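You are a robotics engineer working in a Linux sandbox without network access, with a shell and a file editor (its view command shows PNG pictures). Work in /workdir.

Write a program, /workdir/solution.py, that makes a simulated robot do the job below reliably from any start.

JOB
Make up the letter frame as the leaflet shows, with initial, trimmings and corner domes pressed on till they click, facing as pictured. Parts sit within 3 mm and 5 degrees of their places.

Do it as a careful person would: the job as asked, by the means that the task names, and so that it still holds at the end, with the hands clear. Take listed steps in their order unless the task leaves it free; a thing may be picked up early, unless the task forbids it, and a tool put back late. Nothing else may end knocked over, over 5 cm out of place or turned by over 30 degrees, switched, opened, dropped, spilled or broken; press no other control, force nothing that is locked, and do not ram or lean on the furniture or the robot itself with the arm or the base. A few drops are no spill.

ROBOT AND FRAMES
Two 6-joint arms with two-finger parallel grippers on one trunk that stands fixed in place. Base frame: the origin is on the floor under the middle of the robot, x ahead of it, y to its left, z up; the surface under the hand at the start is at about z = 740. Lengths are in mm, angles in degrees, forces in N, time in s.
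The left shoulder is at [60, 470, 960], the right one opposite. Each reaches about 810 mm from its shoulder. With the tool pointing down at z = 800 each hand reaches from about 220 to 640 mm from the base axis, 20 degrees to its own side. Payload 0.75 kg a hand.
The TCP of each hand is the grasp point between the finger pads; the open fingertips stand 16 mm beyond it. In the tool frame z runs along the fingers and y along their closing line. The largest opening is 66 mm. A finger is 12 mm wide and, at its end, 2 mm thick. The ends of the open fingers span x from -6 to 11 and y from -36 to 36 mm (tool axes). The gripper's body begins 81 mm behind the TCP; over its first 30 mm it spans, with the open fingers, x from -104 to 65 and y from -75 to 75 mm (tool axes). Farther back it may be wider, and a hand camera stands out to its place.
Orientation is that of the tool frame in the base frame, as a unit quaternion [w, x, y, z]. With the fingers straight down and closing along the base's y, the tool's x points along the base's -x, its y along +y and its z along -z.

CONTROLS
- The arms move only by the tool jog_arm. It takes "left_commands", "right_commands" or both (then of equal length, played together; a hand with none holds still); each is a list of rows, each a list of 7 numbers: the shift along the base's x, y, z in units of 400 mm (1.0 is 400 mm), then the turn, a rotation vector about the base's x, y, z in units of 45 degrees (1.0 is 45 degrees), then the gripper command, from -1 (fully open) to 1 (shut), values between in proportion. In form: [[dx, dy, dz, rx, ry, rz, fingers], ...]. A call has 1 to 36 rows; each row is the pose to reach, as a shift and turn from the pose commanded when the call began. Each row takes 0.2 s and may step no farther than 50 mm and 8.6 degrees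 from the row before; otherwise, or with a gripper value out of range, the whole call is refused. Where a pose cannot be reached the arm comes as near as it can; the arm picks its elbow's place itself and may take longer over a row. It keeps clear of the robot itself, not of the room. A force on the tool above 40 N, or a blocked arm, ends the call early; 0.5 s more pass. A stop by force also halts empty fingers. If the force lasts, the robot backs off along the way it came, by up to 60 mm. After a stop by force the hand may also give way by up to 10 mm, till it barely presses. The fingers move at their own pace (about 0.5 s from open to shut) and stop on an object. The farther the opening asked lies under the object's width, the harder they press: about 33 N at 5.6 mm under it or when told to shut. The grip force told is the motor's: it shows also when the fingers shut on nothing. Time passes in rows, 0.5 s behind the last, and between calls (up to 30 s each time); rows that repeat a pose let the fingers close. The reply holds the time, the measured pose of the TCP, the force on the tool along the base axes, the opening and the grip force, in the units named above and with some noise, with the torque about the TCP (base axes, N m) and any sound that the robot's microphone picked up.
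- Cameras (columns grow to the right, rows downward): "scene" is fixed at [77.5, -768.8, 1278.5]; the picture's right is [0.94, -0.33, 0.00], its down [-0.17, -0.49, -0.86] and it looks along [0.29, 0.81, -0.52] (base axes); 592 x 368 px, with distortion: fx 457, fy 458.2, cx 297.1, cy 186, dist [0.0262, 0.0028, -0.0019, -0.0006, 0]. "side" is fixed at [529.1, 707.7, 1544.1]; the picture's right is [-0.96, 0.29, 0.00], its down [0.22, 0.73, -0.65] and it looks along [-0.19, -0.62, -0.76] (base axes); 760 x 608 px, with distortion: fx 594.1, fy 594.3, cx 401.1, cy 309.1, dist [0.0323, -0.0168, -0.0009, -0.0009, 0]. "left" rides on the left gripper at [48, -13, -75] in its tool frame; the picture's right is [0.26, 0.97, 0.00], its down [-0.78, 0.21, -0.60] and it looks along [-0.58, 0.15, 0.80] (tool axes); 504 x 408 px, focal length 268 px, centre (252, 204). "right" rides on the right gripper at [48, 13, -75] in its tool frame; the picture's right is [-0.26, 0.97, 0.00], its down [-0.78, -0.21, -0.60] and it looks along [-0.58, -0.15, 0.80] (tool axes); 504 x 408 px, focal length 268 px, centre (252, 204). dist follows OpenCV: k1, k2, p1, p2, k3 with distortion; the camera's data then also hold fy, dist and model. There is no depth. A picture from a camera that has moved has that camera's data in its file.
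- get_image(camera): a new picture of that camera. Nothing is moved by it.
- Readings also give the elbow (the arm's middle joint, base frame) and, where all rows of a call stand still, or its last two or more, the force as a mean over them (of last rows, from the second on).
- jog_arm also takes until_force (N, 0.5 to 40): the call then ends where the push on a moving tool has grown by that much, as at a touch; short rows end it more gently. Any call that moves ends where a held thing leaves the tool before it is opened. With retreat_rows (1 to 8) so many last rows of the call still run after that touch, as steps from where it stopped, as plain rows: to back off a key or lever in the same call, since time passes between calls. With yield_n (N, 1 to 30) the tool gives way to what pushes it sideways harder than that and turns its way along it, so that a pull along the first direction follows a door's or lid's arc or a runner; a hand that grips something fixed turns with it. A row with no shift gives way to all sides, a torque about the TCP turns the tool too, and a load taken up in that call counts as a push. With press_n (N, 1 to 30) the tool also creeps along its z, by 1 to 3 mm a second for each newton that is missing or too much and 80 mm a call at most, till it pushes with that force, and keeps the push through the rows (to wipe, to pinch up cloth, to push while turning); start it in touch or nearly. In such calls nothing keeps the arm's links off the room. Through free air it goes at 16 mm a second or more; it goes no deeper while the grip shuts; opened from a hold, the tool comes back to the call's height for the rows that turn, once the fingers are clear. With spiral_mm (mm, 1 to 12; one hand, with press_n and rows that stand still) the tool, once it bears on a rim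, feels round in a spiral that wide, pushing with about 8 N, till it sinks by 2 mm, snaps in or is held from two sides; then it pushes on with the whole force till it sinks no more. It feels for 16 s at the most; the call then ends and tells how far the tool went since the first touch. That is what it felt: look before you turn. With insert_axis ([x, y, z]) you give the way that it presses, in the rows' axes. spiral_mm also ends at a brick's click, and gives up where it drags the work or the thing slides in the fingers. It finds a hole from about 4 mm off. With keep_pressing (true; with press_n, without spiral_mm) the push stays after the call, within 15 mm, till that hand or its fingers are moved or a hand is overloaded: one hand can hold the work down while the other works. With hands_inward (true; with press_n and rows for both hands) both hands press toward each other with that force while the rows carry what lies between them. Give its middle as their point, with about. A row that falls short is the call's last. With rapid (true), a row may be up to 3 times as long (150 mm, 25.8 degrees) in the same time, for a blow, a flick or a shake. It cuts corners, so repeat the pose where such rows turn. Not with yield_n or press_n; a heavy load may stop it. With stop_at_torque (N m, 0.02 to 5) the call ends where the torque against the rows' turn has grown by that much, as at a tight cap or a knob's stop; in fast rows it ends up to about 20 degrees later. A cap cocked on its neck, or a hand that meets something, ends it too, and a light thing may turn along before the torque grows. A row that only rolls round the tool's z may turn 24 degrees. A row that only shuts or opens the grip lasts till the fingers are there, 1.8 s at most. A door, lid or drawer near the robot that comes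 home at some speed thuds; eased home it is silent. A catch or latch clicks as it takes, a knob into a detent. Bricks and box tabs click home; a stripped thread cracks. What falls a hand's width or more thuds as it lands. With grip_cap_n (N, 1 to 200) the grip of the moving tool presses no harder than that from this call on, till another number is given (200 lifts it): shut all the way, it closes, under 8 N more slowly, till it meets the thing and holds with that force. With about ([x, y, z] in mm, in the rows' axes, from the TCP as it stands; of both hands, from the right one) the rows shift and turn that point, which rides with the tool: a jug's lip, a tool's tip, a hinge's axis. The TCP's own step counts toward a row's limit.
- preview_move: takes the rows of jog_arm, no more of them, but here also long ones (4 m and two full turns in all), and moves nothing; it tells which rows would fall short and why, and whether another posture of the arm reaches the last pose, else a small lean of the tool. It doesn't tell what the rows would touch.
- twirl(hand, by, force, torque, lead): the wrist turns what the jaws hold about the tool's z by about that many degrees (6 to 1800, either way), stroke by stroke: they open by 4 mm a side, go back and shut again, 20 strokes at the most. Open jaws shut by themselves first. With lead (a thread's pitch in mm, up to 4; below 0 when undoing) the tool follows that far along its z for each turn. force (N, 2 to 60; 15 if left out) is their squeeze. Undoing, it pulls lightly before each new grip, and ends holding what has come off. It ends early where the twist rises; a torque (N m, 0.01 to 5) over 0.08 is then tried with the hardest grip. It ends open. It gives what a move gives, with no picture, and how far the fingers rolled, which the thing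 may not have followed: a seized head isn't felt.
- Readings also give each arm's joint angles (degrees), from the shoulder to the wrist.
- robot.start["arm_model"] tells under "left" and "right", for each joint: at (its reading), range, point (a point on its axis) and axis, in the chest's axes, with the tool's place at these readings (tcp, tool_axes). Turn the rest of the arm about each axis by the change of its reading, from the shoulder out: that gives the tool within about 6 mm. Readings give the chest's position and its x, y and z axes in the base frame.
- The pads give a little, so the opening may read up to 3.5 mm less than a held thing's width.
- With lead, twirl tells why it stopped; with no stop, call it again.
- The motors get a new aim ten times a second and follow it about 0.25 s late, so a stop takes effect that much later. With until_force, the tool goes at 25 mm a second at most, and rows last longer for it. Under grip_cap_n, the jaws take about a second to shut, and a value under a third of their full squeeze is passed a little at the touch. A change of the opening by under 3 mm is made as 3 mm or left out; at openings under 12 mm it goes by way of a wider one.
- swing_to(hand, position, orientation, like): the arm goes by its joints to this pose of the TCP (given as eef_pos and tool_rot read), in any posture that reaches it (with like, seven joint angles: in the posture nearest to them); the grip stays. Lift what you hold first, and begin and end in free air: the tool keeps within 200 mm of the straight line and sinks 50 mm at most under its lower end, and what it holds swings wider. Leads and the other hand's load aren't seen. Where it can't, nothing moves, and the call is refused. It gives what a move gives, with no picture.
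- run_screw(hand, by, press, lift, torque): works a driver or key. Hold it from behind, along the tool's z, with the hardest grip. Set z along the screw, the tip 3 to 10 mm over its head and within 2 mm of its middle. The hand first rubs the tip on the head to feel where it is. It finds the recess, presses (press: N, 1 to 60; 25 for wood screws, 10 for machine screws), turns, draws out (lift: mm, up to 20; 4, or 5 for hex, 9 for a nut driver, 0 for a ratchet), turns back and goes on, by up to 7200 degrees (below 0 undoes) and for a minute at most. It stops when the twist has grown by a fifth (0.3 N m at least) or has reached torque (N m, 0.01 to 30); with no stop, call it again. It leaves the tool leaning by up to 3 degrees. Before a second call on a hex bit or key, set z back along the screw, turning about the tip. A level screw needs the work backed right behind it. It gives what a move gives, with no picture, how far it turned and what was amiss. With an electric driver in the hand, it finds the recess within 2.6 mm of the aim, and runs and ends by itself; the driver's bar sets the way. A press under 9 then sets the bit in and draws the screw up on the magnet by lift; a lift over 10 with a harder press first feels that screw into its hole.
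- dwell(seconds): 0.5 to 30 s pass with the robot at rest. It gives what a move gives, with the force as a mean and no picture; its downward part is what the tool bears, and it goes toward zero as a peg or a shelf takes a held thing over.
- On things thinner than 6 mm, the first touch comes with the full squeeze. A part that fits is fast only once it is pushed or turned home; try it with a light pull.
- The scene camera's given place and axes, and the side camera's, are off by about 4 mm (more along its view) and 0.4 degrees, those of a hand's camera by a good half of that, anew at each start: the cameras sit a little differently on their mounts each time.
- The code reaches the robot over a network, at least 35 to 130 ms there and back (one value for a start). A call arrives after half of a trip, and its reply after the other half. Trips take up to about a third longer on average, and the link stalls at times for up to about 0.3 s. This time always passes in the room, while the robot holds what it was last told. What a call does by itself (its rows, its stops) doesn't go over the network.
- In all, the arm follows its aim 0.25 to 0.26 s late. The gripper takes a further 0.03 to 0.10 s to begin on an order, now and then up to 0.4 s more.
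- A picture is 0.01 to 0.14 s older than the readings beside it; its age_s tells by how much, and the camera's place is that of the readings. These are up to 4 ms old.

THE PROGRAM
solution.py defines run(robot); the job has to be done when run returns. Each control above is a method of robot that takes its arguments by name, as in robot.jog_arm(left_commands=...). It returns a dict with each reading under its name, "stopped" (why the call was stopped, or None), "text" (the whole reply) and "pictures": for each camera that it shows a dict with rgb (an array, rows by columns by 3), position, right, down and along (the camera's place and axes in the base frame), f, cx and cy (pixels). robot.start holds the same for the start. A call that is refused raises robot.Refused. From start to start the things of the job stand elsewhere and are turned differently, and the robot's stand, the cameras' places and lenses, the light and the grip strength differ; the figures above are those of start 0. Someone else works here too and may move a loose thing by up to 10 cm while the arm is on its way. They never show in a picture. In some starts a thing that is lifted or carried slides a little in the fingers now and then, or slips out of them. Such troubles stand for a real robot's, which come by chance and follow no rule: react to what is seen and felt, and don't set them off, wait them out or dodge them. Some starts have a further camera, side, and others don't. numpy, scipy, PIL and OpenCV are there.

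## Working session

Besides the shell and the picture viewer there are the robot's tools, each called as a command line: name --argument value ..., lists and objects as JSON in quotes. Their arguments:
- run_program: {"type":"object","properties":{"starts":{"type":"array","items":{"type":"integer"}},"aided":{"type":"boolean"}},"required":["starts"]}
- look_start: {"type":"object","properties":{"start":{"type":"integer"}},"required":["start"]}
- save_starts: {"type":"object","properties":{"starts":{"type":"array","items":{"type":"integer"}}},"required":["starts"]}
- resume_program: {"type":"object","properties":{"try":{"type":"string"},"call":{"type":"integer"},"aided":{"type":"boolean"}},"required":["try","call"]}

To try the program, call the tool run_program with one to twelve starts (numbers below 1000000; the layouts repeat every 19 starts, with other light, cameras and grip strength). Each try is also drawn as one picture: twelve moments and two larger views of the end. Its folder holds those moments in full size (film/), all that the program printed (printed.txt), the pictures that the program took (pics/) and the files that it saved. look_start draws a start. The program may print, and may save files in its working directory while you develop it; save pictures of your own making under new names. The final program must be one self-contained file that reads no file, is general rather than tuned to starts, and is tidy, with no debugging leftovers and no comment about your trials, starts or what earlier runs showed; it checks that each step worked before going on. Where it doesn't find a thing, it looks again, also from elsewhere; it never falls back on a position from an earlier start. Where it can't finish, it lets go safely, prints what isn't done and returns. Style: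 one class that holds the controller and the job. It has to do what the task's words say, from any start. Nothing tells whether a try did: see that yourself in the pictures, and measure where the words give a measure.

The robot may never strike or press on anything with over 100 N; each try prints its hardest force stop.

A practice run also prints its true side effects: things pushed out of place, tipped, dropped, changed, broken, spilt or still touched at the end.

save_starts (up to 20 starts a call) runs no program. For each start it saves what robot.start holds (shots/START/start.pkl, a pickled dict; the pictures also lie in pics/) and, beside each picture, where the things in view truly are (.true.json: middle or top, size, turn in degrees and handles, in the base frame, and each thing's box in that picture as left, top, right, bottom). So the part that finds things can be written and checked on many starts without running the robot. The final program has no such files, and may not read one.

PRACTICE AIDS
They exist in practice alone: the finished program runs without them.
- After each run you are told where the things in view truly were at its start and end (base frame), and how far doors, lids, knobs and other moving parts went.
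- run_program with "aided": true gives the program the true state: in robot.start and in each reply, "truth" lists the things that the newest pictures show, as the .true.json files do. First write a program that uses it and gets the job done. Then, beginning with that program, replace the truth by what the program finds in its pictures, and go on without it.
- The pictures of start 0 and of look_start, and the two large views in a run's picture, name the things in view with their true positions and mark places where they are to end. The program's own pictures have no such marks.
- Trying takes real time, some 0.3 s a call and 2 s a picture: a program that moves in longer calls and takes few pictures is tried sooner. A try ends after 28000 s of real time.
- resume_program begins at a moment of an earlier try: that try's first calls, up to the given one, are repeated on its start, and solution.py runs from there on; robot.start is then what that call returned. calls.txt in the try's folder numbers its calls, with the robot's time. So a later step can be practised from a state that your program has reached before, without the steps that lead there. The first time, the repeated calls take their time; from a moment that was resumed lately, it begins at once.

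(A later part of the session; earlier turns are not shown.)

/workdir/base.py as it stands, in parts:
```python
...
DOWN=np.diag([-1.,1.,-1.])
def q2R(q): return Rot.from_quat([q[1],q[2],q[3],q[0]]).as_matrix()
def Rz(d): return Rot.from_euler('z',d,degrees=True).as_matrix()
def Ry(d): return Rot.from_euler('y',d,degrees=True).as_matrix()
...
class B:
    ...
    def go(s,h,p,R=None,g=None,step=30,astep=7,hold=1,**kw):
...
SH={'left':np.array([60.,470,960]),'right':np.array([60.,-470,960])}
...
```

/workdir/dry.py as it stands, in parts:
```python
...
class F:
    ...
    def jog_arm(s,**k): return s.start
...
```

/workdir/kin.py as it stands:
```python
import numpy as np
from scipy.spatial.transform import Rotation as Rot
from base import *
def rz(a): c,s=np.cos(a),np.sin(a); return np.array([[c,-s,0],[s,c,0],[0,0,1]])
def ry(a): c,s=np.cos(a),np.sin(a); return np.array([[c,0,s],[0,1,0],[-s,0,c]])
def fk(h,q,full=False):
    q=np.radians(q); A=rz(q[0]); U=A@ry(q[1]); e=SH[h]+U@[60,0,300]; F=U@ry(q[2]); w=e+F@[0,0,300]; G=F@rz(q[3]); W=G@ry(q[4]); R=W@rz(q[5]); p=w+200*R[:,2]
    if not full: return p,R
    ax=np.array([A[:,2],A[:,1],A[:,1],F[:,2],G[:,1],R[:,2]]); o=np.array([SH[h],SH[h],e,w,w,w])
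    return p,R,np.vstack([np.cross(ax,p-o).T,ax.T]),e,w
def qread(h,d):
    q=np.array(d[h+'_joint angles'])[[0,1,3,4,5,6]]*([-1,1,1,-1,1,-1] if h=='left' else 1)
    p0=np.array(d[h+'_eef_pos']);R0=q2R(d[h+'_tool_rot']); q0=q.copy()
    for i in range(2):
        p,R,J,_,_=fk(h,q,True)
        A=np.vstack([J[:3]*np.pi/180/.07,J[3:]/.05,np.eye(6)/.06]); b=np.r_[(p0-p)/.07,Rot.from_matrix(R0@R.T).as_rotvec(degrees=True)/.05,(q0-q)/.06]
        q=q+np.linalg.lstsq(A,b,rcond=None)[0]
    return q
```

```bash
cd /workdir; sed -i 's/U@\[60,0,300\]/U@[59.55,0,300]/; s/p=w+200\*R/p=w+199.7*R/' kin.py
cat >> kin.py <<'E'
def ik2(h,p,R,q0):
    w=np.array(p,float)-199.7*R[:,2]-SH[h]
    psi=np.arctan2(w[1],w[0]); r=np.hypot(w[0],w[1]); a,b=np.hypot(300,59.55),300.; D=min(np.hypot(r,w[2]),a+b-1e-3)
    th=np.arctan2(r,w[2]); up=th-np.arccos((a*a+D*D-b*b)/(2*a*D)); fo=th+np.arccos((b*b+D*D-a*a)/(2*b*D))
    q1=np.degrees(up-np.arctan2(59.55,300)); q3=np.degrees(fo)-q1
    M=(rz(psi)@ry(fo)).T@R
    a4,a5,a6=Rot.from_matrix(M).as_euler('ZYZ',degrees=True)
    return np.array([np.degrees(psi),q1,q3,a4,a5,a6])
E
cat > t4.py <<'E'
from kin import *
from scipy.optimize import least_squares
np.set_printoptions(precision=2,suppress=True,linewidth=220,formatter={'float':lambda x:'%6.2f'%x})
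L=pickle.load(open('runs/005_start0/log.pkl','rb'))
for h in('right','left'):
    G=[l for l in L if l['h']==h]
    E=[]
    for l in G:
        d=l['last']; q=np.array(d[h+'_joint angles'])[[0,1,3,4,5,6]]*([-1,1,1,-1,1,-1] if h=='left' else 1)
        p,R=fk(h,q); E.append(np.r_[d[h+'_eef_pos']-p,Rot.from_matrix(R.T@q2R(d[h+'_tool_rot'])).as_rotvec(degrees=True),R.T@(d[h+'_eef_pos']-p)])
        l['q']=qread(h,l['last']); p,R,J,e,w=fk(h,l['q'],True)
        F=np.r_[l['last'][h+'_ft_force'],np.array(l['last'][h+'_moment'])*1000]; l['tau']=J.T@F/1000; l['g']=J[2]/1000
    print(np.mean(E,0),np.std(E,0))
    if h=='left': G=[l for l in G if l['q'][2]>22]
    T=np.array([l['tau'] for l in G]); Gv=np.array([l['g'] for l in G])
    def ee(x): return np.array([ik2(h,l['cmd'][0]+x[:3],l['cmd'][1]@Rot.from_rotvec(x[3:6],degrees=True).as_matrix(),0)-l['q'] for l in G])
    f=lambda x:np.r_[(ee(x)-T*x[6:12]-Gv*x[12:18]).ravel(),x[12:18]*.01]
    r=least_squares(f,np.zeros(18),loss='soft_l1',f_scale=.1); print(r.x.reshape(3,6)); e=ee(r.x); print('res',np.std(f(r.x)[:-6].reshape(-1,6),0))
    for i in list(range(1,30))+list(range(46,60)):
        if h=='right' or i<12: print('%-10s'%G[i]['name'],'q',G[i]['q'][1:3],'dq',G[i]['q']-G[i-1]['q'],'e',e[i],'tau',T[i])
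E
python3 t4.py
```

```text
[ -0.00   0.13  -0.02   0.01  -0.05   0.03  -0.12   0.05   0.06] [  0.31   0.26   0.34   0.06   0.05   0.06   0.27   0.34   0.30]
[[ -0.67   0.40   9.54  -0.94  -0.83   0.02]
 [ -0.00   0.40  -0.22   0.54   0.15   2.13]
 [  0.00   2.83   0.75   3.44   3.11   0.00]]
res [  0.16   1.16   0.50   0.23   0.36   0.27]
right1     q [ 57.13  45.22] dq [ -2.31   7.26  -1.05   5.43  -2.62  -6.55] e [ -0.04  -0.55  -0.62  -0.12  -0.22  -0.02] tau [  0.09   0.79   2.47   0.09   2.25   0.03]
right2     q [ 54.03  53.32] dq [  3.51  -3.10   8.11  -8.00 -11.55  -2.27] e [  0.20  -3.32   0.10  -0.18  -0.11  -0.00] tau [  0.52  -0.05  -2.50   0.04  -2.23   0.02]
right3     q [ 60.73  33.16] dq [ -5.39   6.70 -20.16   8.83  17.44 -14.37] e [ -0.13  -1.10   0.25   0.07  -0.20  -0.11] tau [ -0.19   1.04   2.42  -0.06   2.35   0.00]
right4     q [ 64.34  30.78] dq [ 10.34   3.61  -2.38  -8.92  -8.52  11.48] e [  0.23  -1.29   0.57  -0.24  -0.83   0.34] tau [ -0.95   0.51   1.98  -0.14   2.33  -0.00]
right5     q [ 63.17  27.29] dq [ -3.64  -1.16  -3.49   9.29  11.36 -21.89] e [ -0.17  -3.35  -0.53   0.08   0.28  -0.08] tau [  0.55   1.88   1.04   0.14   0.11   0.01]
right6     q [ 61.79  34.35] dq [ -2.75  -1.38   7.05   1.78  -7.36 -10.26] e [ -0.10  -3.95   1.11   0.00  -0.75  -0.14] tau [  0.14  -0.98  -2.89   0.01  -2.89   0.02]
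right7     q [ 49.39  52.91] dq [ -3.80 -12.40  18.56   6.39 -10.05 -25.55] e [ -0.10  -2.99  -0.39   0.20   0.02  -0.28] tau [  0.04  -0.26  -2.58   0.05  -2.25   0.00]
right8     q [ 59.63  40.48] dq [  2.44  10.24 -12.43  -0.05   3.59  -2.69] e [  0.13  -0.20  -1.41  -0.09   0.49  -0.20] tau [ -0.13   2.15   3.33  -0.17   2.49   0.02]
right8s0   q [ 60.11  39.55] dq [  0.01   0.48  -0.93  -0.02   0.47  -0.06] e [  0.04  -0.43  -0.96  -0.06   0.26  -0.20] tau [ -0.10   1.15   2.71  -0.05   2.36   0.03]
right8s1   q [ 60.33  39.16] dq [ -0.01   0.22  -0.39   0.03   0.23  -0.17] e [ -0.03  -0.40  -1.05  -0.09   0.28  -0.09] tau [ -0.05   1.47   2.81  -0.10   2.31  -0.02]
right8s2   q [ 60.81  38.15] dq [ -0.07   0.48  -1.01  -0.04   0.43  -0.11] e [ -0.11  -0.37  -1.06  -0.03   0.36  -0.09] tau [  0.00   1.18   2.66  -0.17   2.33  -0.04]
right8s3   q [ 62.21  35.42] dq [ -0.28   1.40  -2.73   0.04   1.47  -0.18] e [ -0.14  -0.68  -0.48  -0.03  -0.03  -0.13] tau [  0.36   0.96   2.67   0.00   2.59   0.02]
right8s4   q [ 62.33  35.97] dq [ -0.00   0.12   0.55   0.03  -0.25   0.07] e [  0.01  -1.36   0.07  -0.08  -0.33  -0.09] tau [ -0.16  -1.39  -1.43   0.01  -0.84   0.02]
right8s5   q [ 62.35  36.56] dq [ -0.01   0.01   0.59  -0.02  -0.28  -0.08] e [  0.17  -1.91   0.54  -0.08  -0.58   0.10] tau [ -0.16  -1.10  -1.79   0.03  -1.43   0.01]
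right8s6   q [ 62.40  38.95] dq [  0.22   0.05   2.39  -0.05  -1.20   0.09] e [  0.26  -2.96   0.13  -0.07  -0.38   0.25] tau [ -0.84  -0.82  -2.55  -0.21  -2.37  -0.01]
right8s7   q [ 62.32  38.70] dq [  0.04  -0.07  -0.25  -0.02   0.01   0.07] e [  0.34  -2.25  -0.89  -0.10   0.22   0.36] tau [ -0.18   1.36   1.41  -0.10   0.79  -0.01]
right8s8   q [ 62.26  37.31] dq [  0.17  -0.06  -1.39   0.05   0.72   0.23] e [  0.29  -1.51  -0.84  -0.20   0.15   0.31] tau [  0.14   0.80   1.66  -0.01   1.41  -0.01]
right8s9   q [ 62.62  34.60] dq [  0.28   0.36  -2.71  -0.10   1.24   0.49] e [  0.24  -0.40  -1.04  -0.19   0.32   0.20] tau [  0.61   2.34   3.33   0.11   2.61   0.00]
right8s10  q [ 62.72  36.58] dq [  0.01   0.10   1.98  -0.03  -0.90  -0.07] e [  0.00  -1.97  -0.11  -0.07  -0.20  -0.11] tau [  0.55  -1.12  -1.99   0.24  -1.63   0.01]
right8s11  q [ 62.78  38.60] dq [ -0.12   0.06   2.02  -0.02  -0.95  -0.28] e [ -0.11  -3.34   0.48   0.05  -0.52  -0.19] tau [ -0.28  -0.96  -2.91  -0.02  -2.70   0.00]
right8s12  q [ 62.75  38.70] dq [ -0.01  -0.03   0.10  -0.00  -0.05  -0.01] e [ -0.10  -3.49   0.15   0.04  -0.06  -0.15] tau [ -0.22   0.02  -1.94  -0.06  -2.27   0.01]
right8s13  q [ 62.53  38.66] dq [ -0.03  -0.21  -0.04   0.04   0.57  -0.06] e [ -0.08  -3.55  -0.24  -0.03   0.06  -0.03] tau [ -0.44   2.16   0.77  -0.21  -0.37   0.02]
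right8s14  q [ 62.43  37.54] dq [ -0.01  -0.11  -1.12   0.01   1.37   0.02] e [ -0.07  -3.84   0.11  -0.07  -0.16   0.06] tau [ -0.37   2.12   0.98  -0.15  -0.14   0.02]
right8s15  q [ 62.23  37.49] dq [  0.01  -0.19  -0.05  -0.04  -0.03   0.01] e [ -0.08  -3.45   0.56  -0.01  -0.71  -0.01] tau [  0.06  -0.05  -1.31   0.04  -1.42   0.00]
right8s16  q [ 62.21  37.74] dq [ -0.02  -0.02   0.25   0.01  -0.63   0.02] e [ -0.06  -3.23   0.68  -0.01  -0.65  -0.08] tau [ -0.14  -0.83  -2.46   0.04  -2.30   0.03]
right8s17  q [ 62.20  38.48] dq [ -0.01  -0.02   0.75   0.07  -1.17  -0.11] e [ -0.04  -2.77   0.59  -0.05  -0.58  -0.08] tau [ -0.07  -1.55  -2.65   0.07  -2.10   0.01]
right8d    q [ 62.10  38.46] dq [ -0.03  -0.10  -0.03  -0.04  -0.06  -0.01] e [ -0.02  -2.67   0.62  -0.00  -0.53  -0.07] tau [ -0.48   0.61   0.36  -0.19   0.08   0.01]
right9     q [ 57.87  44.52] dq [ -0.00  -4.23   6.06   1.70  -4.62  -2.73] e [  0.10  -3.51   0.35   0.35  -0.29  -0.29] tau [ -0.79  -0.45  -2.80  -0.15  -2.60   0.02]
right10    q [ 44.98  59.73] dq [ -2.88 -12.89  15.22  -0.07   3.09  -8.98] e [ -0.24  -2.98  -0.39   0.12   0.62  -0.07] tau [ -0.41   0.11  -2.45   0.00  -2.29   0.03]
right27    q [ 49.61  63.32] dq [  4.03   6.73 -15.05  -5.98   6.29   8.79] e [  0.14  -0.56  -0.84  -0.08   0.13   0.34] tau [  0.18   0.84   2.38  -0.14   1.49   0.01]
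right27s0  q [ 49.71  62.99] dq [ -0.00   0.10  -0.33  -0.01   0.19   0.03] e [  0.07  -0.51  -0.80  -0.08   0.10   0.27] tau [  0.27   0.27   2.24  -0.11   1.56   0.02]
right27s1  q [ 49.92  62.50] dq [  0.02   0.20  -0.49  -0.14   0.24   0.03] e [ -0.03  -0.57  -0.61   0.05   0.02   0.21] tau [  0.69   0.68   2.34  -0.02   1.54   0.04]
right27s2  q [ 50.31  61.88] dq [ -0.01   0.39  -0.62   0.05   0.26  -0.01] e [ -0.18  -0.65  -0.58  -0.01   0.08   0.15] tau [  1.01   0.93   2.58   0.04   1.72   0.03]
right27s3  q [ 50.87  60.61] dq [ -0.33   0.56  -1.27  -0.06   0.81  -0.06] e [ -0.15  -0.59  -0.53   0.02  -0.07   0.09] tau [  0.20   0.80   2.35  -0.17   1.53   0.00]
right27s4  q [ 50.92  60.52] dq [ -0.02   0.05  -0.09  -0.01   0.07  -0.00] e [  0.02  -0.96   0.18   0.04  -0.46   0.15] tau [  0.16  -0.27  -0.25   0.14  -0.01   0.06]
right27s5  q [ 50.93  61.22] dq [ -0.00   0.00   0.70   0.01  -0.38   0.05] e [  0.17  -1.27   0.08   0.04  -0.41   0.16] tau [ -0.39  -1.34  -1.58   0.06  -0.72  -0.00]
right27s6  q [ 50.92  62.39] dq [  0.33  -0.00   1.17   0.02  -0.62  -0.00] e [  0.16  -1.87   0.09   0.05  -0.43   0.30] tau [ -0.53  -0.97  -1.72   0.05  -0.98   0.00]
right27s7  q [ 50.91  62.44] dq [  0.12  -0.01   0.04  -0.09  -0.02   0.31] e [  0.18  -1.53  -0.61  -0.02  -0.15   0.30] tau [  0.11   0.45   1.32  -0.05   0.87   0.02]
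right27s8  q [ 50.91  61.88] dq [  0.08  -0.01  -0.55  -0.15   0.12   0.14] e [  0.24  -1.18  -0.72  -0.03  -0.00   0.46] tau [  0.16   0.48   1.81  -0.06   1.19   0.05]
right27s9  q [ 50.93  60.52] dq [  0.28   0.02  -1.36  -0.22   0.56   0.64] e [  0.24  -0.51  -0.71  -0.12  -0.01   0.42] tau [  0.20   0.37   2.35  -0.10   1.70   0.02]
right27s10 q [ 50.98  61.23] dq [  0.02   0.05   0.71  -0.03  -0.17  -0.06] e [ -0.06  -1.25  -0.06   0.23  -0.40  -0.13] tau [ -0.28  -0.92  -1.36   0.03  -0.68  -0.03]
right27s11 q [ 50.95  62.45] dq [ -0.11  -0.03   1.22   0.31  -0.54  -0.64] e [ -0.23  -1.90   0.03   0.23  -0.39  -0.09] tau [ -1.01  -0.58  -1.84  -0.11  -1.22  -0.02]
right27s12 q [ 50.94  62.49] dq [ -0.02  -0.02   0.04  -0.05   0.05   0.01] e [ -0.22  -2.15  -0.11   0.17  -0.09   0.06] tau [  0.16   0.62   0.58  -0.05   0.16  -0.01]
[  0.02  -0.05  -0.06   0.00  -0.04  -0.04   0.00  -0.00   0.04] [  0.29   0.26   0.32   0.06   0.06   0.06   0.29   0.31   0.28]
[[ -0.95   1.14   7.28   1.08  -0.38   0.18]
 [ -0.09   0.01  -0.20  -1.19   0.09   6.77]
 [  0.00   2.02   1.30  -6.59  -0.52   0.00]]
res [  0.16   1.05   0.38   1.21   0.30   1.16]
left1      q [ 37.52  71.14] dq [  2.52   0.12  -0.07  -8.47  -6.54   3.51] e [  0.05  -0.49   0.48  -0.29  -0.56   0.29] tau [ -0.13  -1.03  -0.70  -0.07  -0.02   0.03]
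left2      q [ 48.38  62.97] dq [ -8.33  10.86  -8.17   3.88  -1.11 -11.45] e [ -0.30  -0.32  -0.92   0.39   0.15  -0.52] tau [ -0.27   1.08   3.11   0.06   2.16   0.02]
left3      q [ 48.38  62.98] dq [ -2.68   0.01   0.02   8.36   9.20  -7.45] e [ -0.23  -1.20   0.25   0.45   0.41  -0.43] tau [ -0.54  -1.21  -2.00  -0.20  -1.31   0.03]
left4      q [ 45.89  68.00] dq [  8.88  -2.50   5.02  -2.47  -4.38   7.39] e [  0.25  -2.58  -0.12  -0.29   0.04   0.53] tau [ -0.19  -0.76  -3.05  -0.03  -2.11   0.04]
left5      q [ 41.46  76.71] dq [ -1.57  -4.43   8.71 -13.54 -17.02   3.57] e [ -0.20  -2.51  -0.21  -0.09   0.12   0.37] tau [  0.59   0.09  -2.61  -0.01  -1.87   0.01]
left6      q [ 26.43  92.46] dq [  6.38 -15.03  15.75   1.19   0.58   1.52] e [ -0.01  -2.30  -0.07   0.39   0.69  -0.25] tau [  0.39   0.15  -2.27  -0.14  -1.72  -0.05]
left7      q [ 39.73  76.26] dq [ -9.46  13.29 -16.20   5.02  -2.11 -21.08] e [ -0.21  -0.14  -0.94   0.16   0.19  -0.32] tau [ -0.34   1.15   3.01   0.03   1.71  -0.04]
left8      q [ 62.43  24.98] dq [  2.43  22.70 -51.29   9.23  48.68  -9.54] e [  0.07  -1.10   0.46   0.29  -0.26  -0.10] tau [  0.15  -0.80  -0.25  -0.04   0.24   0.02]
left8s0    q [ 62.71  24.45] dq [  0.06   0.28  -0.52  -0.01   0.31  -0.02] e [  0.08  -0.77  -0.21   0.30   0.01  -0.01] tau [  0.15   1.57   2.61   0.00   2.64   0.01]
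left8s1    q [ 62.76  24.31] dq [  0.01   0.06  -0.15   0.00   0.07   0.01] e [  0.13  -0.16  -1.37   0.30   0.59   0.05] tau [ -0.26   1.87   2.75  -0.14   2.64  -0.04]
left8s6    q [ 64.50  24.71] dq [  0.21   1.73   0.40   0.08  -0.13   0.11] e [ -0.21  -3.16   0.73   0.21  -0.52  -0.19] tau [ -0.08  -1.21  -2.62  -0.08  -2.93   0.02]
```

```bash
cd /workdir; cat > e5.py <<'E'
def run(robot):
    b=B(robot); h='right'; out=[]
    b.go('left',[300,330,1000],DOWN)
    for r,tl in((680,40),(560,20),(400,0)):
        R=Rz(35)@Ry(-tl)@DOWN; p=SH[h]+Rz(35)@[r,0,-120]
        if r==680: R=Rz(50)@Ry(-tl)@DOWN; p=SH[h]+Rz(50)@[r,0,-120]
        b.last=robot.swing_to(hand=h,position=p.tolist(),orientation=np.roll(Rot.from_matrix(R).as_quat(),1).tolist())
        print(b.last['text']); b.cmd[h]=(p,R); q0=ik2(h,p,R,0)
        out.append((r,-1,q0,qread(h,b.last),b.last[h+'_ft_force'],b.last['time_s']))
        for j,A in enumerate((1,4,2,1.5,1.5,1.5)):
            for k in (1,.75,.5,.25,0,-.25,-.5,-.75,-1,-1,-.75,-.5,-.25,0,.25,.5,.75,1,1,0):
                q=q0.copy(); q[j]+=A*k*(1 if j!=1 else .8)-(1.5 if j==1 else 0)
                b.go(h,*fk(h,q),hold=2)
                out.append((r,j,q,qread(h,b.last),b.last[h+'_ft_force'],b.last['time_s']))
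    pickle.dump(out,open('log.pkl','wb'))
E
(cat base.py; grep -v '^from base' kin.py; cat e5.py) > solution.py
```

```text
(no output)
```

run_program --starts '[0]' --aided true

```text
start 0: the program ran to its end; ended at 437 s after 364 calls; force stops 0; side effects: none; picture: runs/006_start0/film.png
truly, at the start (base frame, mm): long moulding middle [425.0, 238.0, 746.0], turned 1.0 degrees; short moulding middle [295.0, 308.0, 746.0], turned 7.0 degrees; long moulding middle [326.0, 381.0, 746.0], turned 168.0 degrees; short moulding middle [455.0, 456.0, 746.0], turned -8.0 degrees; mount card middle [265.0, 158.0, 752.0], turned -4.0 degrees; dotted initial middle [283.0, -49.0, 746.0], turned -108.0 degrees; corner dome middle [298.0, -162.0, 751.0], turned -97.0 degrees; corner dome middle [277.0, -335.0, 751.0], turned -97.0 degrees; corner dome middle [351.0, -227.0, 751.0], turned -97.0 degrees; corner dome middle [404.0, -292.0, 751.0], turned -97.0 degrees; large rose middle [411.0, -234.0, 755.0], turned -97.0 degrees; large rose middle [284.0, -277.0, 755.0], turned -27.0 degrees; small rose middle [358.0, -169.0, 753.0], turned -67.0 degrees; small rose middle [456.0, -356.0, 753.0], turned 43.0 degrees; medium rose middle [337.0, -342.0, 754.0], turned -87.0 degrees; leaf sprig middle [484.0, -191.0, 753.0], turned -47.0 degrees
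truly, at the end (base frame, mm): long moulding middle [425.0, 238.0, 746.0], turned 1.0 degrees; short moulding middle [295.0, 308.0, 746.0], turned 7.0 degrees; long moulding middle [326.0, 381.0, 746.0], turned 168.0 degrees; short moulding middle [455.0, 456.0, 746.0], turned -8.0 degrees; mount card middle [265.0, 158.0, 752.0], turned -4.0 degrees; dotted initial middle [283.0, -49.0, 746.0], turned -108.0 degrees; corner dome middle [298.0, -162.0, 751.0], turned -97.0 degrees; corner dome middle [277.0, -335.0, 751.0], turned -97.0 degrees; corner dome middle [351.0, -227.0, 751.0], turned -97.0 degrees; corner dome middle [404.0, -292.0, 751.0], turned -97.0 degrees; large rose middle [411.0, -234.0, 755.0], turned -97.0 degrees; large rose middle [284.0, -277.0, 755.0], turned -27.0 degrees; small rose middle [358.0, -169.0, 753.0], turned -67.0 degrees; small rose middle [456.0, -356.0, 753.0], turned 43.0 degrees; medium rose middle [337.0, -342.0, 754.0], turned -87.0 degrees; leaf sprig middle [484.0, -191.0, 753.0], turned -47.0 degrees
time_s: 4.3
left_eef_pos: [300.7, 331.6, 1001.3]
left_tool_rot: [-0.004, -0.002, 1.0, -0.003]
left_ft_force: [5.3, -3.1, 1.7]
left_moment: [0.12, 0.12, 0.03]
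left_gripper_width: 66.0
left_gripper_force: 0.1
left_joint angles: [29.6, -13.9, 0.0, 116.3, 0.5, 77.9, 29.6]
left_elbow: [47.9, 477.0, 1266.1]
right_eef_pos: [491.9, 47.7, 828.4]
right_tool_rot: [0.299, -0.4, 0.855, 0.14]
right_ft_force: [-5.5, -7.1, 2.2]
right_moment: [-0.12, 0.08, 0.02]
right_gripper_width: 66.0
right_gripper_force: 0.1
right_joint angles: [50.2, 51.7, 0.0, 60.7, -0.1, 29.1, 0.1]
right_elbow: [233.9, -260.8, 1098.9]
chest position: [-0.1, -0.1, 959.9]
chest axes: [[1.0, 0.0, 0.0], [0.0, 1.0, 0.0], [0.0, 0.0, 1.0]]
time_s: 149.2
left_eef_pos: [299.3, 332.5, 1003.4]
left_tool_rot: [0.001, -0.002, 1.0, -0.006]
left_ft_force: [0.1, 0.1, -0.1]
left_moment: [0.01, 0.0, 0.03]
left_gripper_width: 66.0
left_gripper_force: 0.0
left_joint angles: [29.5, -14.8, 0.0, 116.7, 0.6, 77.7, 29.5]
left_elbow: [44.0, 479.0, 1265.1]
right_eef_pos: [514.1, -150.1, 813.5]
right_tool_rot: [0.147, -0.298, 0.942, 0.047]
right_ft_force: [6.4, 4.0, -3.8]
right_moment: [0.11, -0.17, -0.02]
right_gripper_width: 66.0
right_gripper_force: 0.0
right_joint angles: [35.2, 39.1, 0.0, 81.2, 0.0, 41.9, 0.0]
right_elbow: [252.0, -334.0, 1155.0]
chest position: [-0.1, -0.1, 959.9]
chest axes: [[1.0, 0.0, 0.0], [0.0, 1.0, 0.0], [0.0, 0.0, 1.0]]
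time_s: 294.0
left_eef_pos: [299.3, 332.5, 1003.6]
left_tool_rot: [0.001, -0.002, 1.0, -0.006]
left_ft_force: [-0.3, 0.6, -0.3]
left_moment: [-0.02, 0.05, 0.0]
left_gripper_width: 66.0
left_gripper_force: 0.0
left_joint angles: [29.5, -14.8, 0.0, 116.7, 0.6, 77.7, 29.5]
left_elbow: [42.9, 479.0, 1264.9]
right_eef_pos: [385.8, -242.3, 824.4]
right_tool_rot: [-0.014, -0.301, 0.953, -0.004]
right_ft_force: [5.4, 3.0, -3.1]
right_moment: [0.13, -0.12, -0.04]
right_gripper_width: 66.0
right_gripper_force: 0.1
right_joint angles: [35.0, 22.8, 0.0, 106.4, -0.1, 52.6, -0.1]
right_elbow: [200.1, -372.1, 1214.1]
chest position: [-0.1, -0.1, 959.9]
chest axes: [[1.0, 0.0, 0.0], [0.0, 1.0, 0.0], [0.0, 0.0, 1.0]]
```

```bash
cd /workdir; cat > t5.py <<'E'
import pickle,numpy as np
np.set_printoptions(precision=2,suppress=True,linewidth=220,formatter={'float':lambda x:'%5.2f'%x})
O=pickle.load(open('runs/006_start0/log.pkl','rb'))
for r in(680,560,400):
    s=[o for o in O if o[0]==r and o[1]==-1][0]; print(r,s[2],'e',s[2]-s[3])
    for j in range(6):
        G=[o for o in O if o[0]==r and o[1]==j]
        print(j,'q',np.array([o[3][j]-s[2][j] for o in G])); print('  e',np.array([o[2][j]-o[3][j] for o in G]))
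E
python3 t5.py
```

```text
680 [50.00 51.40 59.63 -0.00 28.97  0.00] e [-0.18 -0.34 -1.05  0.08 -0.08 -0.10]
0 q [ 0.80  0.80  0.60  0.22  0.08 -0.18 -0.35 -0.66 -0.84 -0.84 -0.84 -0.62 -0.28 -0.17  0.11  0.29  0.59  0.75  0.76  0.21]
  e [ 0.20 -0.05 -0.10  0.03 -0.08 -0.07 -0.15 -0.09 -0.16 -0.16  0.09  0.12  0.03  0.17  0.14  0.21  0.16  0.25  0.24 -0.21]
1 q [ 2.02  1.98  1.99  1.95  1.88  0.89  0.18 -0.62 -1.33 -1.39 -1.42 -1.41 -1.39 -1.15 -0.47  0.40  1.31  2.15  2.17  1.41]
  e [-0.32 -1.08 -1.89 -2.65 -3.38 -3.19 -3.28 -3.28 -3.37 -3.31 -2.48 -1.69 -0.91 -0.35 -0.23 -0.30 -0.41 -0.45 -0.47 -2.91]
2 q [ 2.61  2.15  1.63  1.09  0.75  0.20 -0.31 -0.94 -1.42 -1.46 -1.54 -0.90 -0.56  0.24  0.64  1.08  1.80  2.30  2.30  1.24]
  e [-0.61 -0.65 -0.63 -0.59 -0.75 -0.70 -0.69 -0.56 -0.58 -0.54  0.04 -0.10  0.06 -0.24 -0.14 -0.08 -0.30 -0.30 -0.30 -1.24]
3 q [ 1.18  0.77  1.09  0.62  0.53  0.13 -0.27 -0.70 -1.05 -1.04 -1.27 -0.89 -0.89 -0.58  0.72  0.72  1.19  1.19  1.19  0.29]
  e [ 0.32  0.35 -0.34 -0.24 -0.53 -0.50 -0.48 -0.42 -0.45 -0.46  0.15  0.14  0.52  0.58 -0.34  0.03 -0.07  0.31  0.31 -0.29]
4 q [ 1.42  1.30  1.31  0.26  0.40 -0.28 -0.28 -0.71 -0.83 -0.86 -0.86 -0.87 -0.00 -0.01  0.43  0.41  1.25  1.31  1.35  0.27]
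  e [ 0.08 -0.17 -0.56  0.11 -0.40 -0.10 -0.47 -0.41 -0.67 -0.64 -0.27  0.12 -0.37  0.01 -0.05  0.34 -0.13  0.19  0.15 -0.27]
5 q [ 1.44  1.44  0.98  0.98  0.53  0.02 -0.29 -0.29 -0.56 -0.56 -0.69 -0.85 -0.35  0.18  0.17  0.77  0.78  1.35  1.33  0.22]
  e [ 0.06 -0.32 -0.23 -0.60 -0.53 -0.39 -0.46 -0.84 -0.94 -0.94 -0.44  0.10 -0.02 -0.18  0.20 -0.02  0.35  0.15  0.17 -0.22]
560 [35.00 36.33 81.22  0.00 42.45 -0.00] e [-0.16 -2.80  0.03 -0.03  0.55 -0.02]
0 q [ 0.85  0.87  0.67  0.40  0.05 -0.23 -0.41 -0.61 -0.83 -0.83 -0.83 -0.60 -0.45 -0.25  0.05  0.37  0.55  0.78  0.79  0.04]
  e [ 0.15 -0.12 -0.17 -0.15 -0.05 -0.02 -0.09 -0.14 -0.17 -0.17  0.08  0.10  0.20  0.25  0.20  0.13  0.20  0.22  0.21 -0.04]
1 q [ 2.10  2.15  2.13  2.10  1.38  0.44 -0.18 -1.21 -1.94 -2.00 -2.05 -2.05 -1.98 -1.44 -0.45  0.54  1.29  2.03  2.05  1.06]
  e [-0.40 -1.25 -2.03 -2.80 -2.88 -2.74 -2.92 -2.69 -2.76 -2.70 -1.85 -1.05 -0.32 -0.06 -0.25 -0.44 -0.39 -0.33 -0.35 -2.56]
2 q [ 2.10  2.17  1.67  1.19  0.89  0.28 -0.09 -0.82 -1.12 -1.18 -1.04 -0.91 -0.50 -0.10  0.59  0.80  1.80  2.35  2.38  0.74]
  e [-0.10 -0.67 -0.67 -0.69 -0.89 -0.78 -0.91 -0.68 -0.88 -0.82 -0.46 -0.09 -0.00  0.10 -0.09  0.20 -0.30 -0.35 -0.38 -0.74]
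3 q [ 1.31  1.32  0.96  0.06  0.04 -0.48 -0.48 -1.07 -1.08 -1.09 -1.09 -0.49 -0.49 -0.28  0.25  0.57  1.09  1.59  1.59 -0.01]
  e [ 0.19 -0.19 -0.21  0.32 -0.04  0.11 -0.27 -0.06 -0.42 -0.41 -0.04 -0.26  0.11  0.28  0.13  0.18  0.03 -0.09 -0.09  0.01]
4 q [ 1.42  1.30  1.30  0.87  0.51 -0.00 -0.35 -0.88 -0.88 -0.93 -0.99 -0.79 -0.50  0.25  0.25  0.50  1.22  1.22  1.25  0.57]
  e [ 0.08 -0.18 -0.55 -0.50 -0.51 -0.37 -0.40 -0.24 -0.62 -0.57 -0.14  0.04  0.12 -0.25  0.13  0.25 -0.10  0.28  0.25 -0.57]
5 q [ 1.42  1.42  0.78  0.47  0.00 -0.25 -0.57 -0.80 -1.11 -1.11 -1.11 -1.11 -0.52  0.02  0.16  0.15  0.91  0.91  0.91  0.41]
  e [ 0.08 -0.30 -0.03 -0.09 -0.00 -0.13 -0.18 -0.33 -0.39 -0.39 -0.01  0.36  0.15 -0.02  0.21  0.60  0.21  0.59  0.59 -0.41]
400 [35.00 20.42 106.60 -0.00 52.97  0.00] e [ 0.04 -2.35  0.19  0.03  0.42  0.09]
0 q [ 0.80  0.81  0.54  0.34  0.34 -0.19 -0.39 -0.46 -0.86 -0.86 -0.86 -0.60 -0.30 -0.24 -0.12  0.12  0.47  0.79  0.81 -0.01]
  e [ 0.20 -0.06 -0.04 -0.09 -0.34 -0.06 -0.11 -0.29 -0.14 -0.14  0.11  0.10  0.05  0.24  0.37  0.38  0.28  0.21  0.19  0.01]
1 q [ 1.92  1.93  1.90  1.54  0.74 -0.25 -0.77 -1.33 -2.39 -2.40 -2.43 -2.44 -2.00 -1.45 -0.39  0.53  1.21  1.76  1.76  1.14]
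  e [-0.22 -1.03 -1.80 -2.24 -2.24 -2.05 -2.33 -2.57 -2.31 -2.30 -1.47 -0.66 -0.30 -0.05 -0.31 -0.43 -0.31 -0.06 -0.06 -2.64]
2 q [ 1.62  1.60  1.54  1.04  0.35  0.03 -0.69 -1.08 -1.63 -1.69 -1.70 -1.05 -0.54  0.06  0.69  0.89  1.41  2.07  2.11  0.89]
  e [ 0.38 -0.10 -0.54 -0.54 -0.35 -0.53 -0.31 -0.42 -0.37 -0.31  0.20  0.05  0.04 -0.06 -0.19  0.11  0.09 -0.07 -0.11 -0.89]
3 q [ 1.19  1.03  0.85  0.65  0.34 -0.03 -0.40 -0.74 -1.00 -1.16 -1.15 -1.02 -0.61 -0.57  0.42  0.42  1.00  1.20  1.20  0.13]
  e [ 0.31  0.09 -0.10 -0.28 -0.34 -0.35 -0.35 -0.39 -0.50 -0.34  0.03  0.27  0.24  0.57 -0.04  0.33  0.12  0.30  0.30 -0.13]
4 q [ 1.20  1.36  1.08  0.82  0.49  0.06 -0.32 -1.02 -1.07 -1.10 -1.06 -0.65 -0.69 -0.44  0.19  0.51  1.09  1.29  1.29  0.11]
  e [ 0.30 -0.23 -0.33 -0.44 -0.49 -0.43 -0.43 -0.11 -0.43 -0.40 -0.06 -0.10  0.31  0.44  0.18  0.24  0.04  0.21  0.21 -0.11]
5 q [ 1.10  1.13  1.11  0.51  0.09 -0.45 -0.92 -1.00 -1.16 -1.16 -1.00 -0.89 -0.89 -0.44  0.19  0.33  0.90  0.95  0.95 -0.12]
  e [ 0.40 -0.01 -0.36 -0.14 -0.09  0.08  0.17 -0.12 -0.34 -0.34 -0.13  0.14  0.51  0.44  0.19  0.42  0.23  0.55  0.55  0.12]
```

```bash
cd /workdir; cat > e6.py <<'E'
def run(robot):
    b=B(robot); h='right'; out=[]
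    b.go('left',[300,330,1000],DOWN)
    R=Rz(50)@Ry(-30)@DOWN; p=SH[h]+Rz(50)@[640,0,-120]
    b.last=robot.swing_to(hand=h,position=p.tolist(),orientation=np.roll(Rot.from_matrix(R).as_quat(),1).tolist())
    b.cmd[h]=(p,R); q0=ik2(h,p,R,0)
    def seq(tag,qs):
        p0,R0=b.cmd[h]; rows=[]
        for q in qs:
            p,R=fk(h,q); rows.append([*((p-p0)/400).tolist(),*(Rot.from_matrix(R@R0.T).as_rotvec(degrees=True)/45).tolist(),-1])
        b.last=robot.jog_arm(right_commands=rows); b.cmd[h]=(p,R)
        out.append((tag,q-q0,qread(h,b.last)-q0,b.last[h+'_ft_force'],b.last['time_s']))
    one=np.ones(6)
    seq('x',[q0-2*one]*3); seq('x',[q0-one,q0,q0,q0])
    for k in range(30): seq('A',[q0+k*np.array([.015,.015,.03,.05,.05,.05])]*2)
    for k in range(12):
        t=q0+(k//2)*.04*one
        seq('B',[t-np.array([1,4,2,2,2,2])]*3+[t-np.array([1,4,2,2,2,2])*f for f in(.6,.3,0)]+[t]*3)
    for k in range(12):
        t=q0+(k//2)*.04*one
        seq('C',[t-np.array([1,4,2,2,2,2])]*3+[t-np.array([1,4,2,2,2,2])*f for f in(.6,.3,.15,.08,.04,.02,0)]+[t]*3)
    for k in range(12):
        t=q0+(k//2)*.04*one
        seq('D',[t+np.array([.6,2.5,1,1,1,1])*(-1)**i*(1-i/12) for i in range(13)]+[t]*2)
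    for k in range(6):
        b.last=robot.dwell(seconds=1); out.append(('E',t-q0,qread(h,b.last)-q0,b.last[h+'_ft_force'],b.last['time_s']))
    pickle.dump(out,open('log.pkl','wb'))
E
(cat base.py; grep -v '^from base' kin.py; cat e6.py) > solution.py
```

```text
(no output)
```

run_program --starts '[0,1]' --aided true

```text
start 0: the program crashed; ended at 4 s after 3 calls; force stops 0; side effects: none; picture: runs/007_start0/film.png
truly, at the start (base frame, mm): long moulding middle [425.0, 238.0, 746.0], turned 1.0 degrees; short moulding middle [295.0, 308.0, 746.0], turned 7.0 degrees; long moulding middle [326.0, 381.0, 746.0], turned 168.0 degrees; short moulding middle [455.0, 456.0, 746.0], turned -8.0 degrees; mount card middle [265.0, 158.0, 752.0], turned -4.0 degrees; dotted initial middle [283.0, -49.0, 746.0], turned -108.0 degrees; corner dome middle [298.0, -162.0, 751.0], turned -97.0 degrees; corner dome middle [277.0, -335.0, 751.0], turned -97.0 degrees; corner dome middle [351.0, -227.0, 751.0], turned -97.0 degrees; corner dome middle [404.0, -292.0, 751.0], turned -97.0 degrees; large rose middle [411.0, -234.0, 755.0], turned -97.0 degrees; large rose middle [284.0, -277.0, 755.0], turned -27.0 degrees; small rose middle [358.0, -169.0, 753.0], turned -67.0 degrees; small rose middle [456.0, -356.0, 753.0], turned 43.0 degrees; medium rose middle [337.0, -342.0, 754.0], turned -87.0 degrees; leaf sprig middle [484.0, -191.0, 753.0], turned -47.0 degrees
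truly, at the end (base frame, mm): long moulding middle [425.0, 238.0, 746.0], turned 1.0 degrees; short moulding middle [295.0, 308.0, 746.0], turned 7.0 degrees; long moulding middle [326.0, 381.0, 746.0], turned 168.0 degrees; short moulding middle [455.0, 456.0, 746.0], turned -8.0 degrees; mount card middle [265.0, 158.0, 752.0], turned -4.0 degrees; dotted initial middle [283.0, -49.0, 746.0], turned -108.0 degrees; corner dome middle [298.0, -162.0, 751.0], turned -97.0 degrees; corner dome middle [277.0, -335.0, 751.0], turned -97.0 degrees; corner dome middle [351.0, -227.0, 751.0], turned -97.0 degrees; corner dome middle [404.0, -292.0, 751.0], turned -97.0 degrees; large rose middle [411.0, -234.0, 755.0], turned -97.0 degrees; large rose middle [284.0, -277.0, 755.0], turned -27.0 degrees; small rose middle [358.0, -169.0, 753.0], turned -67.0 degrees; small rose middle [456.0, -356.0, 753.0], turned 43.0 degrees; medium rose middle [337.0, -342.0, 754.0], turned -87.0 degrees; leaf sprig middle [484.0, -191.0, 753.0], turned -47.0 degrees
Traceback (most recent call last):
  File "solution.py", line 79, in run
    seq('x',[q0-2*one]*3); seq('x',[q0-one,q0,q0,q0])
    ~~~^^^^^^^^^^^^^^^^^^
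  File "solution.py", line 76, in seq
    b.last=robot.jog_arm(right_commands=rows); b.cmd[h]=(p,R)
           ~~~~~~~~~~~~~^^^^^^^^^^^^^^^^^^^^^
Refused: row 1 steps farther than a row can; nothing moved

start 1: the program crashed; ended at 4 s after 3 calls; force stops 0; side effects: none; picture: runs/007_start1/film.png
truly, at the start (base frame, mm): long moulding middle [507.0, 230.0, 746.0], turned -179.0 degrees; short moulding middle [419.0, 453.0, 746.0], turned 2.0 degrees; long moulding middle [415.0, 285.0, 746.0], turned 5.0 degrees; short moulding middle [516.0, 385.0, 746.0], turned 7.0 degrees; mount card middle [317.0, 170.0, 752.0], turned -16.0 degrees; dotted initial middle [284.0, -64.0, 746.0], turned 5.0 degrees; corner dome middle [382.0, -154.0, 751.0], turned -79.0 degrees; corner dome middle [413.0, -325.0, 751.0], turned -79.0 degrees; corner dome middle [451.0, -200.0, 751.0], turned -79.0 degrees; corner dome middle [521.0, -247.0, 751.0], turned -79.0 degrees; large rose middle [510.0, -190.0, 755.0], turned -79.0 degrees; large rose middle [403.0, -268.0, 755.0], turned -9.0 degrees; small rose middle [441.0, -143.0, 753.0], turned -49.0 degrees; small rose middle [590.0, -293.0, 753.0], turned 61.0 degrees; medium rose middle [472.0, -315.0, 754.0], turned -69.0 degrees; leaf sprig middle [567.0, -126.0, 753.0], turned -29.0 degrees
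truly, at the end (base frame, mm): long moulding middle [507.0, 230.0, 746.0], turned -179.0 degrees; short moulding middle [419.0, 453.0, 746.0], turned 2.0 degrees; long moulding middle [415.0, 285.0, 746.0], turned 5.0 degrees; short moulding middle [516.0, 385.0, 746.0], turned 7.0 degrees; mount card middle [317.0, 170.0, 752.0], turned -16.0 degrees; dotted initial middle [284.0, -64.0, 746.0], turned 5.0 degrees; corner dome middle [382.0, -154.0, 751.0], turned -79.0 degrees; corner dome middle [413.0, -325.0, 751.0], turned -79.0 degrees; corner dome middle [451.0, -200.0, 751.0], turned -79.0 degrees; corner dome middle [521.0, -247.0, 751.0], turned -79.0 degrees; large rose middle [510.0, -190.0, 755.0], turned -79.0 degrees; large rose middle [403.0, -268.0, 755.0], turned -9.0 degrees; small rose middle [441.0, -143.0, 753.0], turned -49.0 degrees; small rose middle [590.0, -293.0, 753.0], turned 61.0 degrees; medium rose middle [472.0, -315.0, 754.0], turned -69.0 degrees; leaf sprig middle [567.0, -126.0, 753.0], turned -29.0 degrees
Traceback (most recent call last):
  File "solution.py", line 79, in run
    seq('x',[q0-2*one]*3); seq('x',[q0-one,q0,q0,q0])
    ~~~^^^^^^^^^^^^^^^^^^
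  File "solution.py", line 76, in seq
    b.last=robot.jog_arm(right_commands=rows); b.cmd[h]=(p,R)
           ~~~~~~~~~~~~~^^^^^^^^^^^^^^^^^^^^^
Refused: row 1 steps farther than a row can; nothing moved
```

```bash
cd /workdir; cat > t5.py <<'E'
import pickle,numpy as np,sys
np.set_printoptions(precision=2,suppress=True,linewidth=260,formatter={'float':lambda x:'%.2f'%x})
for f in sys.argv[1:]:
  O=pickle.load(open(f+'/log.pkl','rb'))
  for t in dict.fromkeys(o[0] for o in O):
    G=[o for o in O if o[0]==t]
    if t=='x': continue
    for j in (0,1,2,3,4):
        print(t,j,np.array([o[2][j] if t=='A' else o[1][j]-o[2][j] for o in G]))
E
python3 t5.py runs/007_start0 runs/008_start1
```

```text
Traceback (most recent call last):
  File "/workdir/t5.py", line 4, in <module>
    O=pickle.load(open(f+'/log.pkl','rb'))
                  ~~~~^^^^^^^^^^^^^^^^^^^
FileNotFoundError: [Errno 2] No such file or directory: 'runs/007_start0/log.pkl'
```

```bash
cd /workdir; python3 - <<'E'
s=open('e6.py').read()
s=s.replace("""        for q in qs:
""","""        Q=[]; a=ik2(h,p0,R0,0)
        for q in qs:
            (pa,Ra),(pb,Rb)=fk(h,a),fk(h,q); n=int(max(np.linalg.norm(pa-pb)/47,Rot.from_matrix(Ra@Rb.T).magnitude()/.143))+1
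            Q+=[a+(q-a)*(i+1)/n for i in range(n)]; a=q
        for q in Q:
""").replace("np.array([.6,2.5,1,1,1,1])*","np.array([.6,2.2,-1,1,-1,1])*")
open('e6.py','w').write(s)
E
(cat base.py; grep -v '^from base' kin.py; cat e6.py) > solution.py
```

```text
(no output)
```

run_program --starts '[0,1]' --aided true

```text
start 0: the program ran to its end; ended at 161 s after 76 calls; force stops 0; side effects: none; picture: runs/008_start0/film.png
truly, at the start (base frame, mm): long moulding middle [425.0, 238.0, 746.0], turned 1.0 degrees; short moulding middle [295.0, 308.0, 746.0], turned 7.0 degrees; long moulding middle [326.0, 381.0, 746.0], turned 168.0 degrees; short moulding middle [455.0, 456.0, 746.0], turned -8.0 degrees; mount card middle [265.0, 158.0, 752.0], turned -4.0 degrees; dotted initial middle [283.0, -49.0, 746.0], turned -108.0 degrees; corner dome middle [298.0, -162.0, 751.0], turned -97.0 degrees; corner dome middle [277.0, -335.0, 751.0], turned -97.0 degrees; corner dome middle [351.0, -227.0, 751.0], turned -97.0 degrees; corner dome middle [404.0, -292.0, 751.0], turned -97.0 degrees; large rose middle [411.0, -234.0, 755.0], turned -97.0 degrees; large rose middle [284.0, -277.0, 755.0], turned -27.0 degrees; small rose middle [358.0, -169.0, 753.0], turned -67.0 degrees; small rose middle [456.0, -356.0, 753.0], turned 43.0 degrees; medium rose middle [337.0, -342.0, 754.0], turned -87.0 degrees; leaf sprig middle [484.0, -191.0, 753.0], turned -47.0 degrees
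truly, at the end (base frame, mm): long moulding middle [425.0, 238.0, 746.0], turned 1.0 degrees; short moulding middle [295.0, 308.0, 746.0], turned 7.0 degrees; long moulding middle [326.0, 381.0, 746.0], turned 168.0 degrees; short moulding middle [455.0, 456.0, 746.0], turned -8.0 degrees; mount card middle [265.0, 158.0, 752.0], turned -4.0 degrees; dotted initial middle [283.0, -49.0, 746.0], turned -108.0 degrees; corner dome middle [298.0, -162.0, 751.0], turned -97.0 degrees; corner dome middle [277.0, -335.0, 751.0], turned -97.0 degrees; corner dome middle [351.0, -227.0, 751.0], turned -97.0 degrees; corner dome middle [404.0, -292.0, 751.0], turned -97.0 degrees; large rose middle [411.0, -234.0, 755.0], turned -97.0 degrees; large rose middle [284.0, -277.0, 755.0], turned -27.0 degrees; small rose middle [358.0, -169.0, 753.0], turned -67.0 degrees; small rose middle [456.0, -356.0, 753.0], turned 43.0 degrees; medium rose middle [337.0, -342.0, 754.0], turned -87.0 degrees; leaf sprig middle [484.0, -191.0, 753.0], turned -47.0 degrees

start 1: the program ran to its end; ended at 164 s after 76 calls; force stops 0; side effects: none; picture: runs/008_start1/film.png
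truly, at the start (base frame, mm): long moulding middle [507.0, 230.0, 746.0], turned -179.0 degrees; short moulding middle [419.0, 453.0, 746.0], turned 2.0 degrees; long moulding middle [415.0, 285.0, 746.0], turned 5.0 degrees; short moulding middle [516.0, 385.0, 746.0], turned 7.0 degrees; mount card middle [317.0, 170.0, 752.0], turned -16.0 degrees; dotted initial middle [284.0, -64.0, 746.0], turned 5.0 degrees; corner dome middle [382.0, -154.0, 751.0], turned -79.0 degrees; corner dome middle [413.0, -325.0, 751.0], turned -79.0 degrees; corner dome middle [451.0, -200.0, 751.0], turned -79.0 degrees; corner dome middle [521.0, -247.0, 751.0], turned -79.0 degrees; large rose middle [510.0, -190.0, 755.0], turned -79.0 degrees; large rose middle [403.0, -268.0, 755.0], turned -9.0 degrees; small rose middle [441.0, -143.0, 753.0], turned -49.0 degrees; small rose middle [590.0, -293.0, 753.0], turned 61.0 degrees; medium rose middle [472.0, -315.0, 754.0], turned -69.0 degrees; leaf sprig middle [567.0, -126.0, 753.0], turned -29.0 degrees
truly, at the end (base frame, mm): long moulding middle [507.0, 230.0, 746.0], turned -179.0 degrees; short moulding middle [419.0, 453.0, 746.0], turned 2.0 degrees; long moulding middle [415.0, 285.0, 746.0], turned 5.0 degrees; short moulding middle [516.0, 385.0, 746.0], turned 7.0 degrees; mount card middle [317.0, 170.0, 752.0], turned -16.0 degrees; dotted initial middle [284.0, -64.0, 746.0], turned 5.0 degrees; corner dome middle [382.0, -154.0, 751.0], turned -79.0 degrees; corner dome middle [413.0, -325.0, 751.0], turned -79.0 degrees; corner dome middle [451.0, -200.0, 751.0], turned -79.0 degrees; corner dome middle [521.0, -247.0, 751.0], turned -79.0 degrees; large rose middle [510.0, -190.0, 755.0], turned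 -79.0 degrees; large rose middle [403.0, -268.0, 755.0], turned -9.0 degrees; small rose middle [441.0, -143.0, 753.0], turned -49.0 degrees; small rose middle [590.0, -293.0, 753.0], turned 61.0 degrees; medium rose middle [472.0, -315.0, 754.0], turned -69.0 degrees; leaf sprig middle [567.0, -126.0, 753.0], turned -29.0 degrees
```

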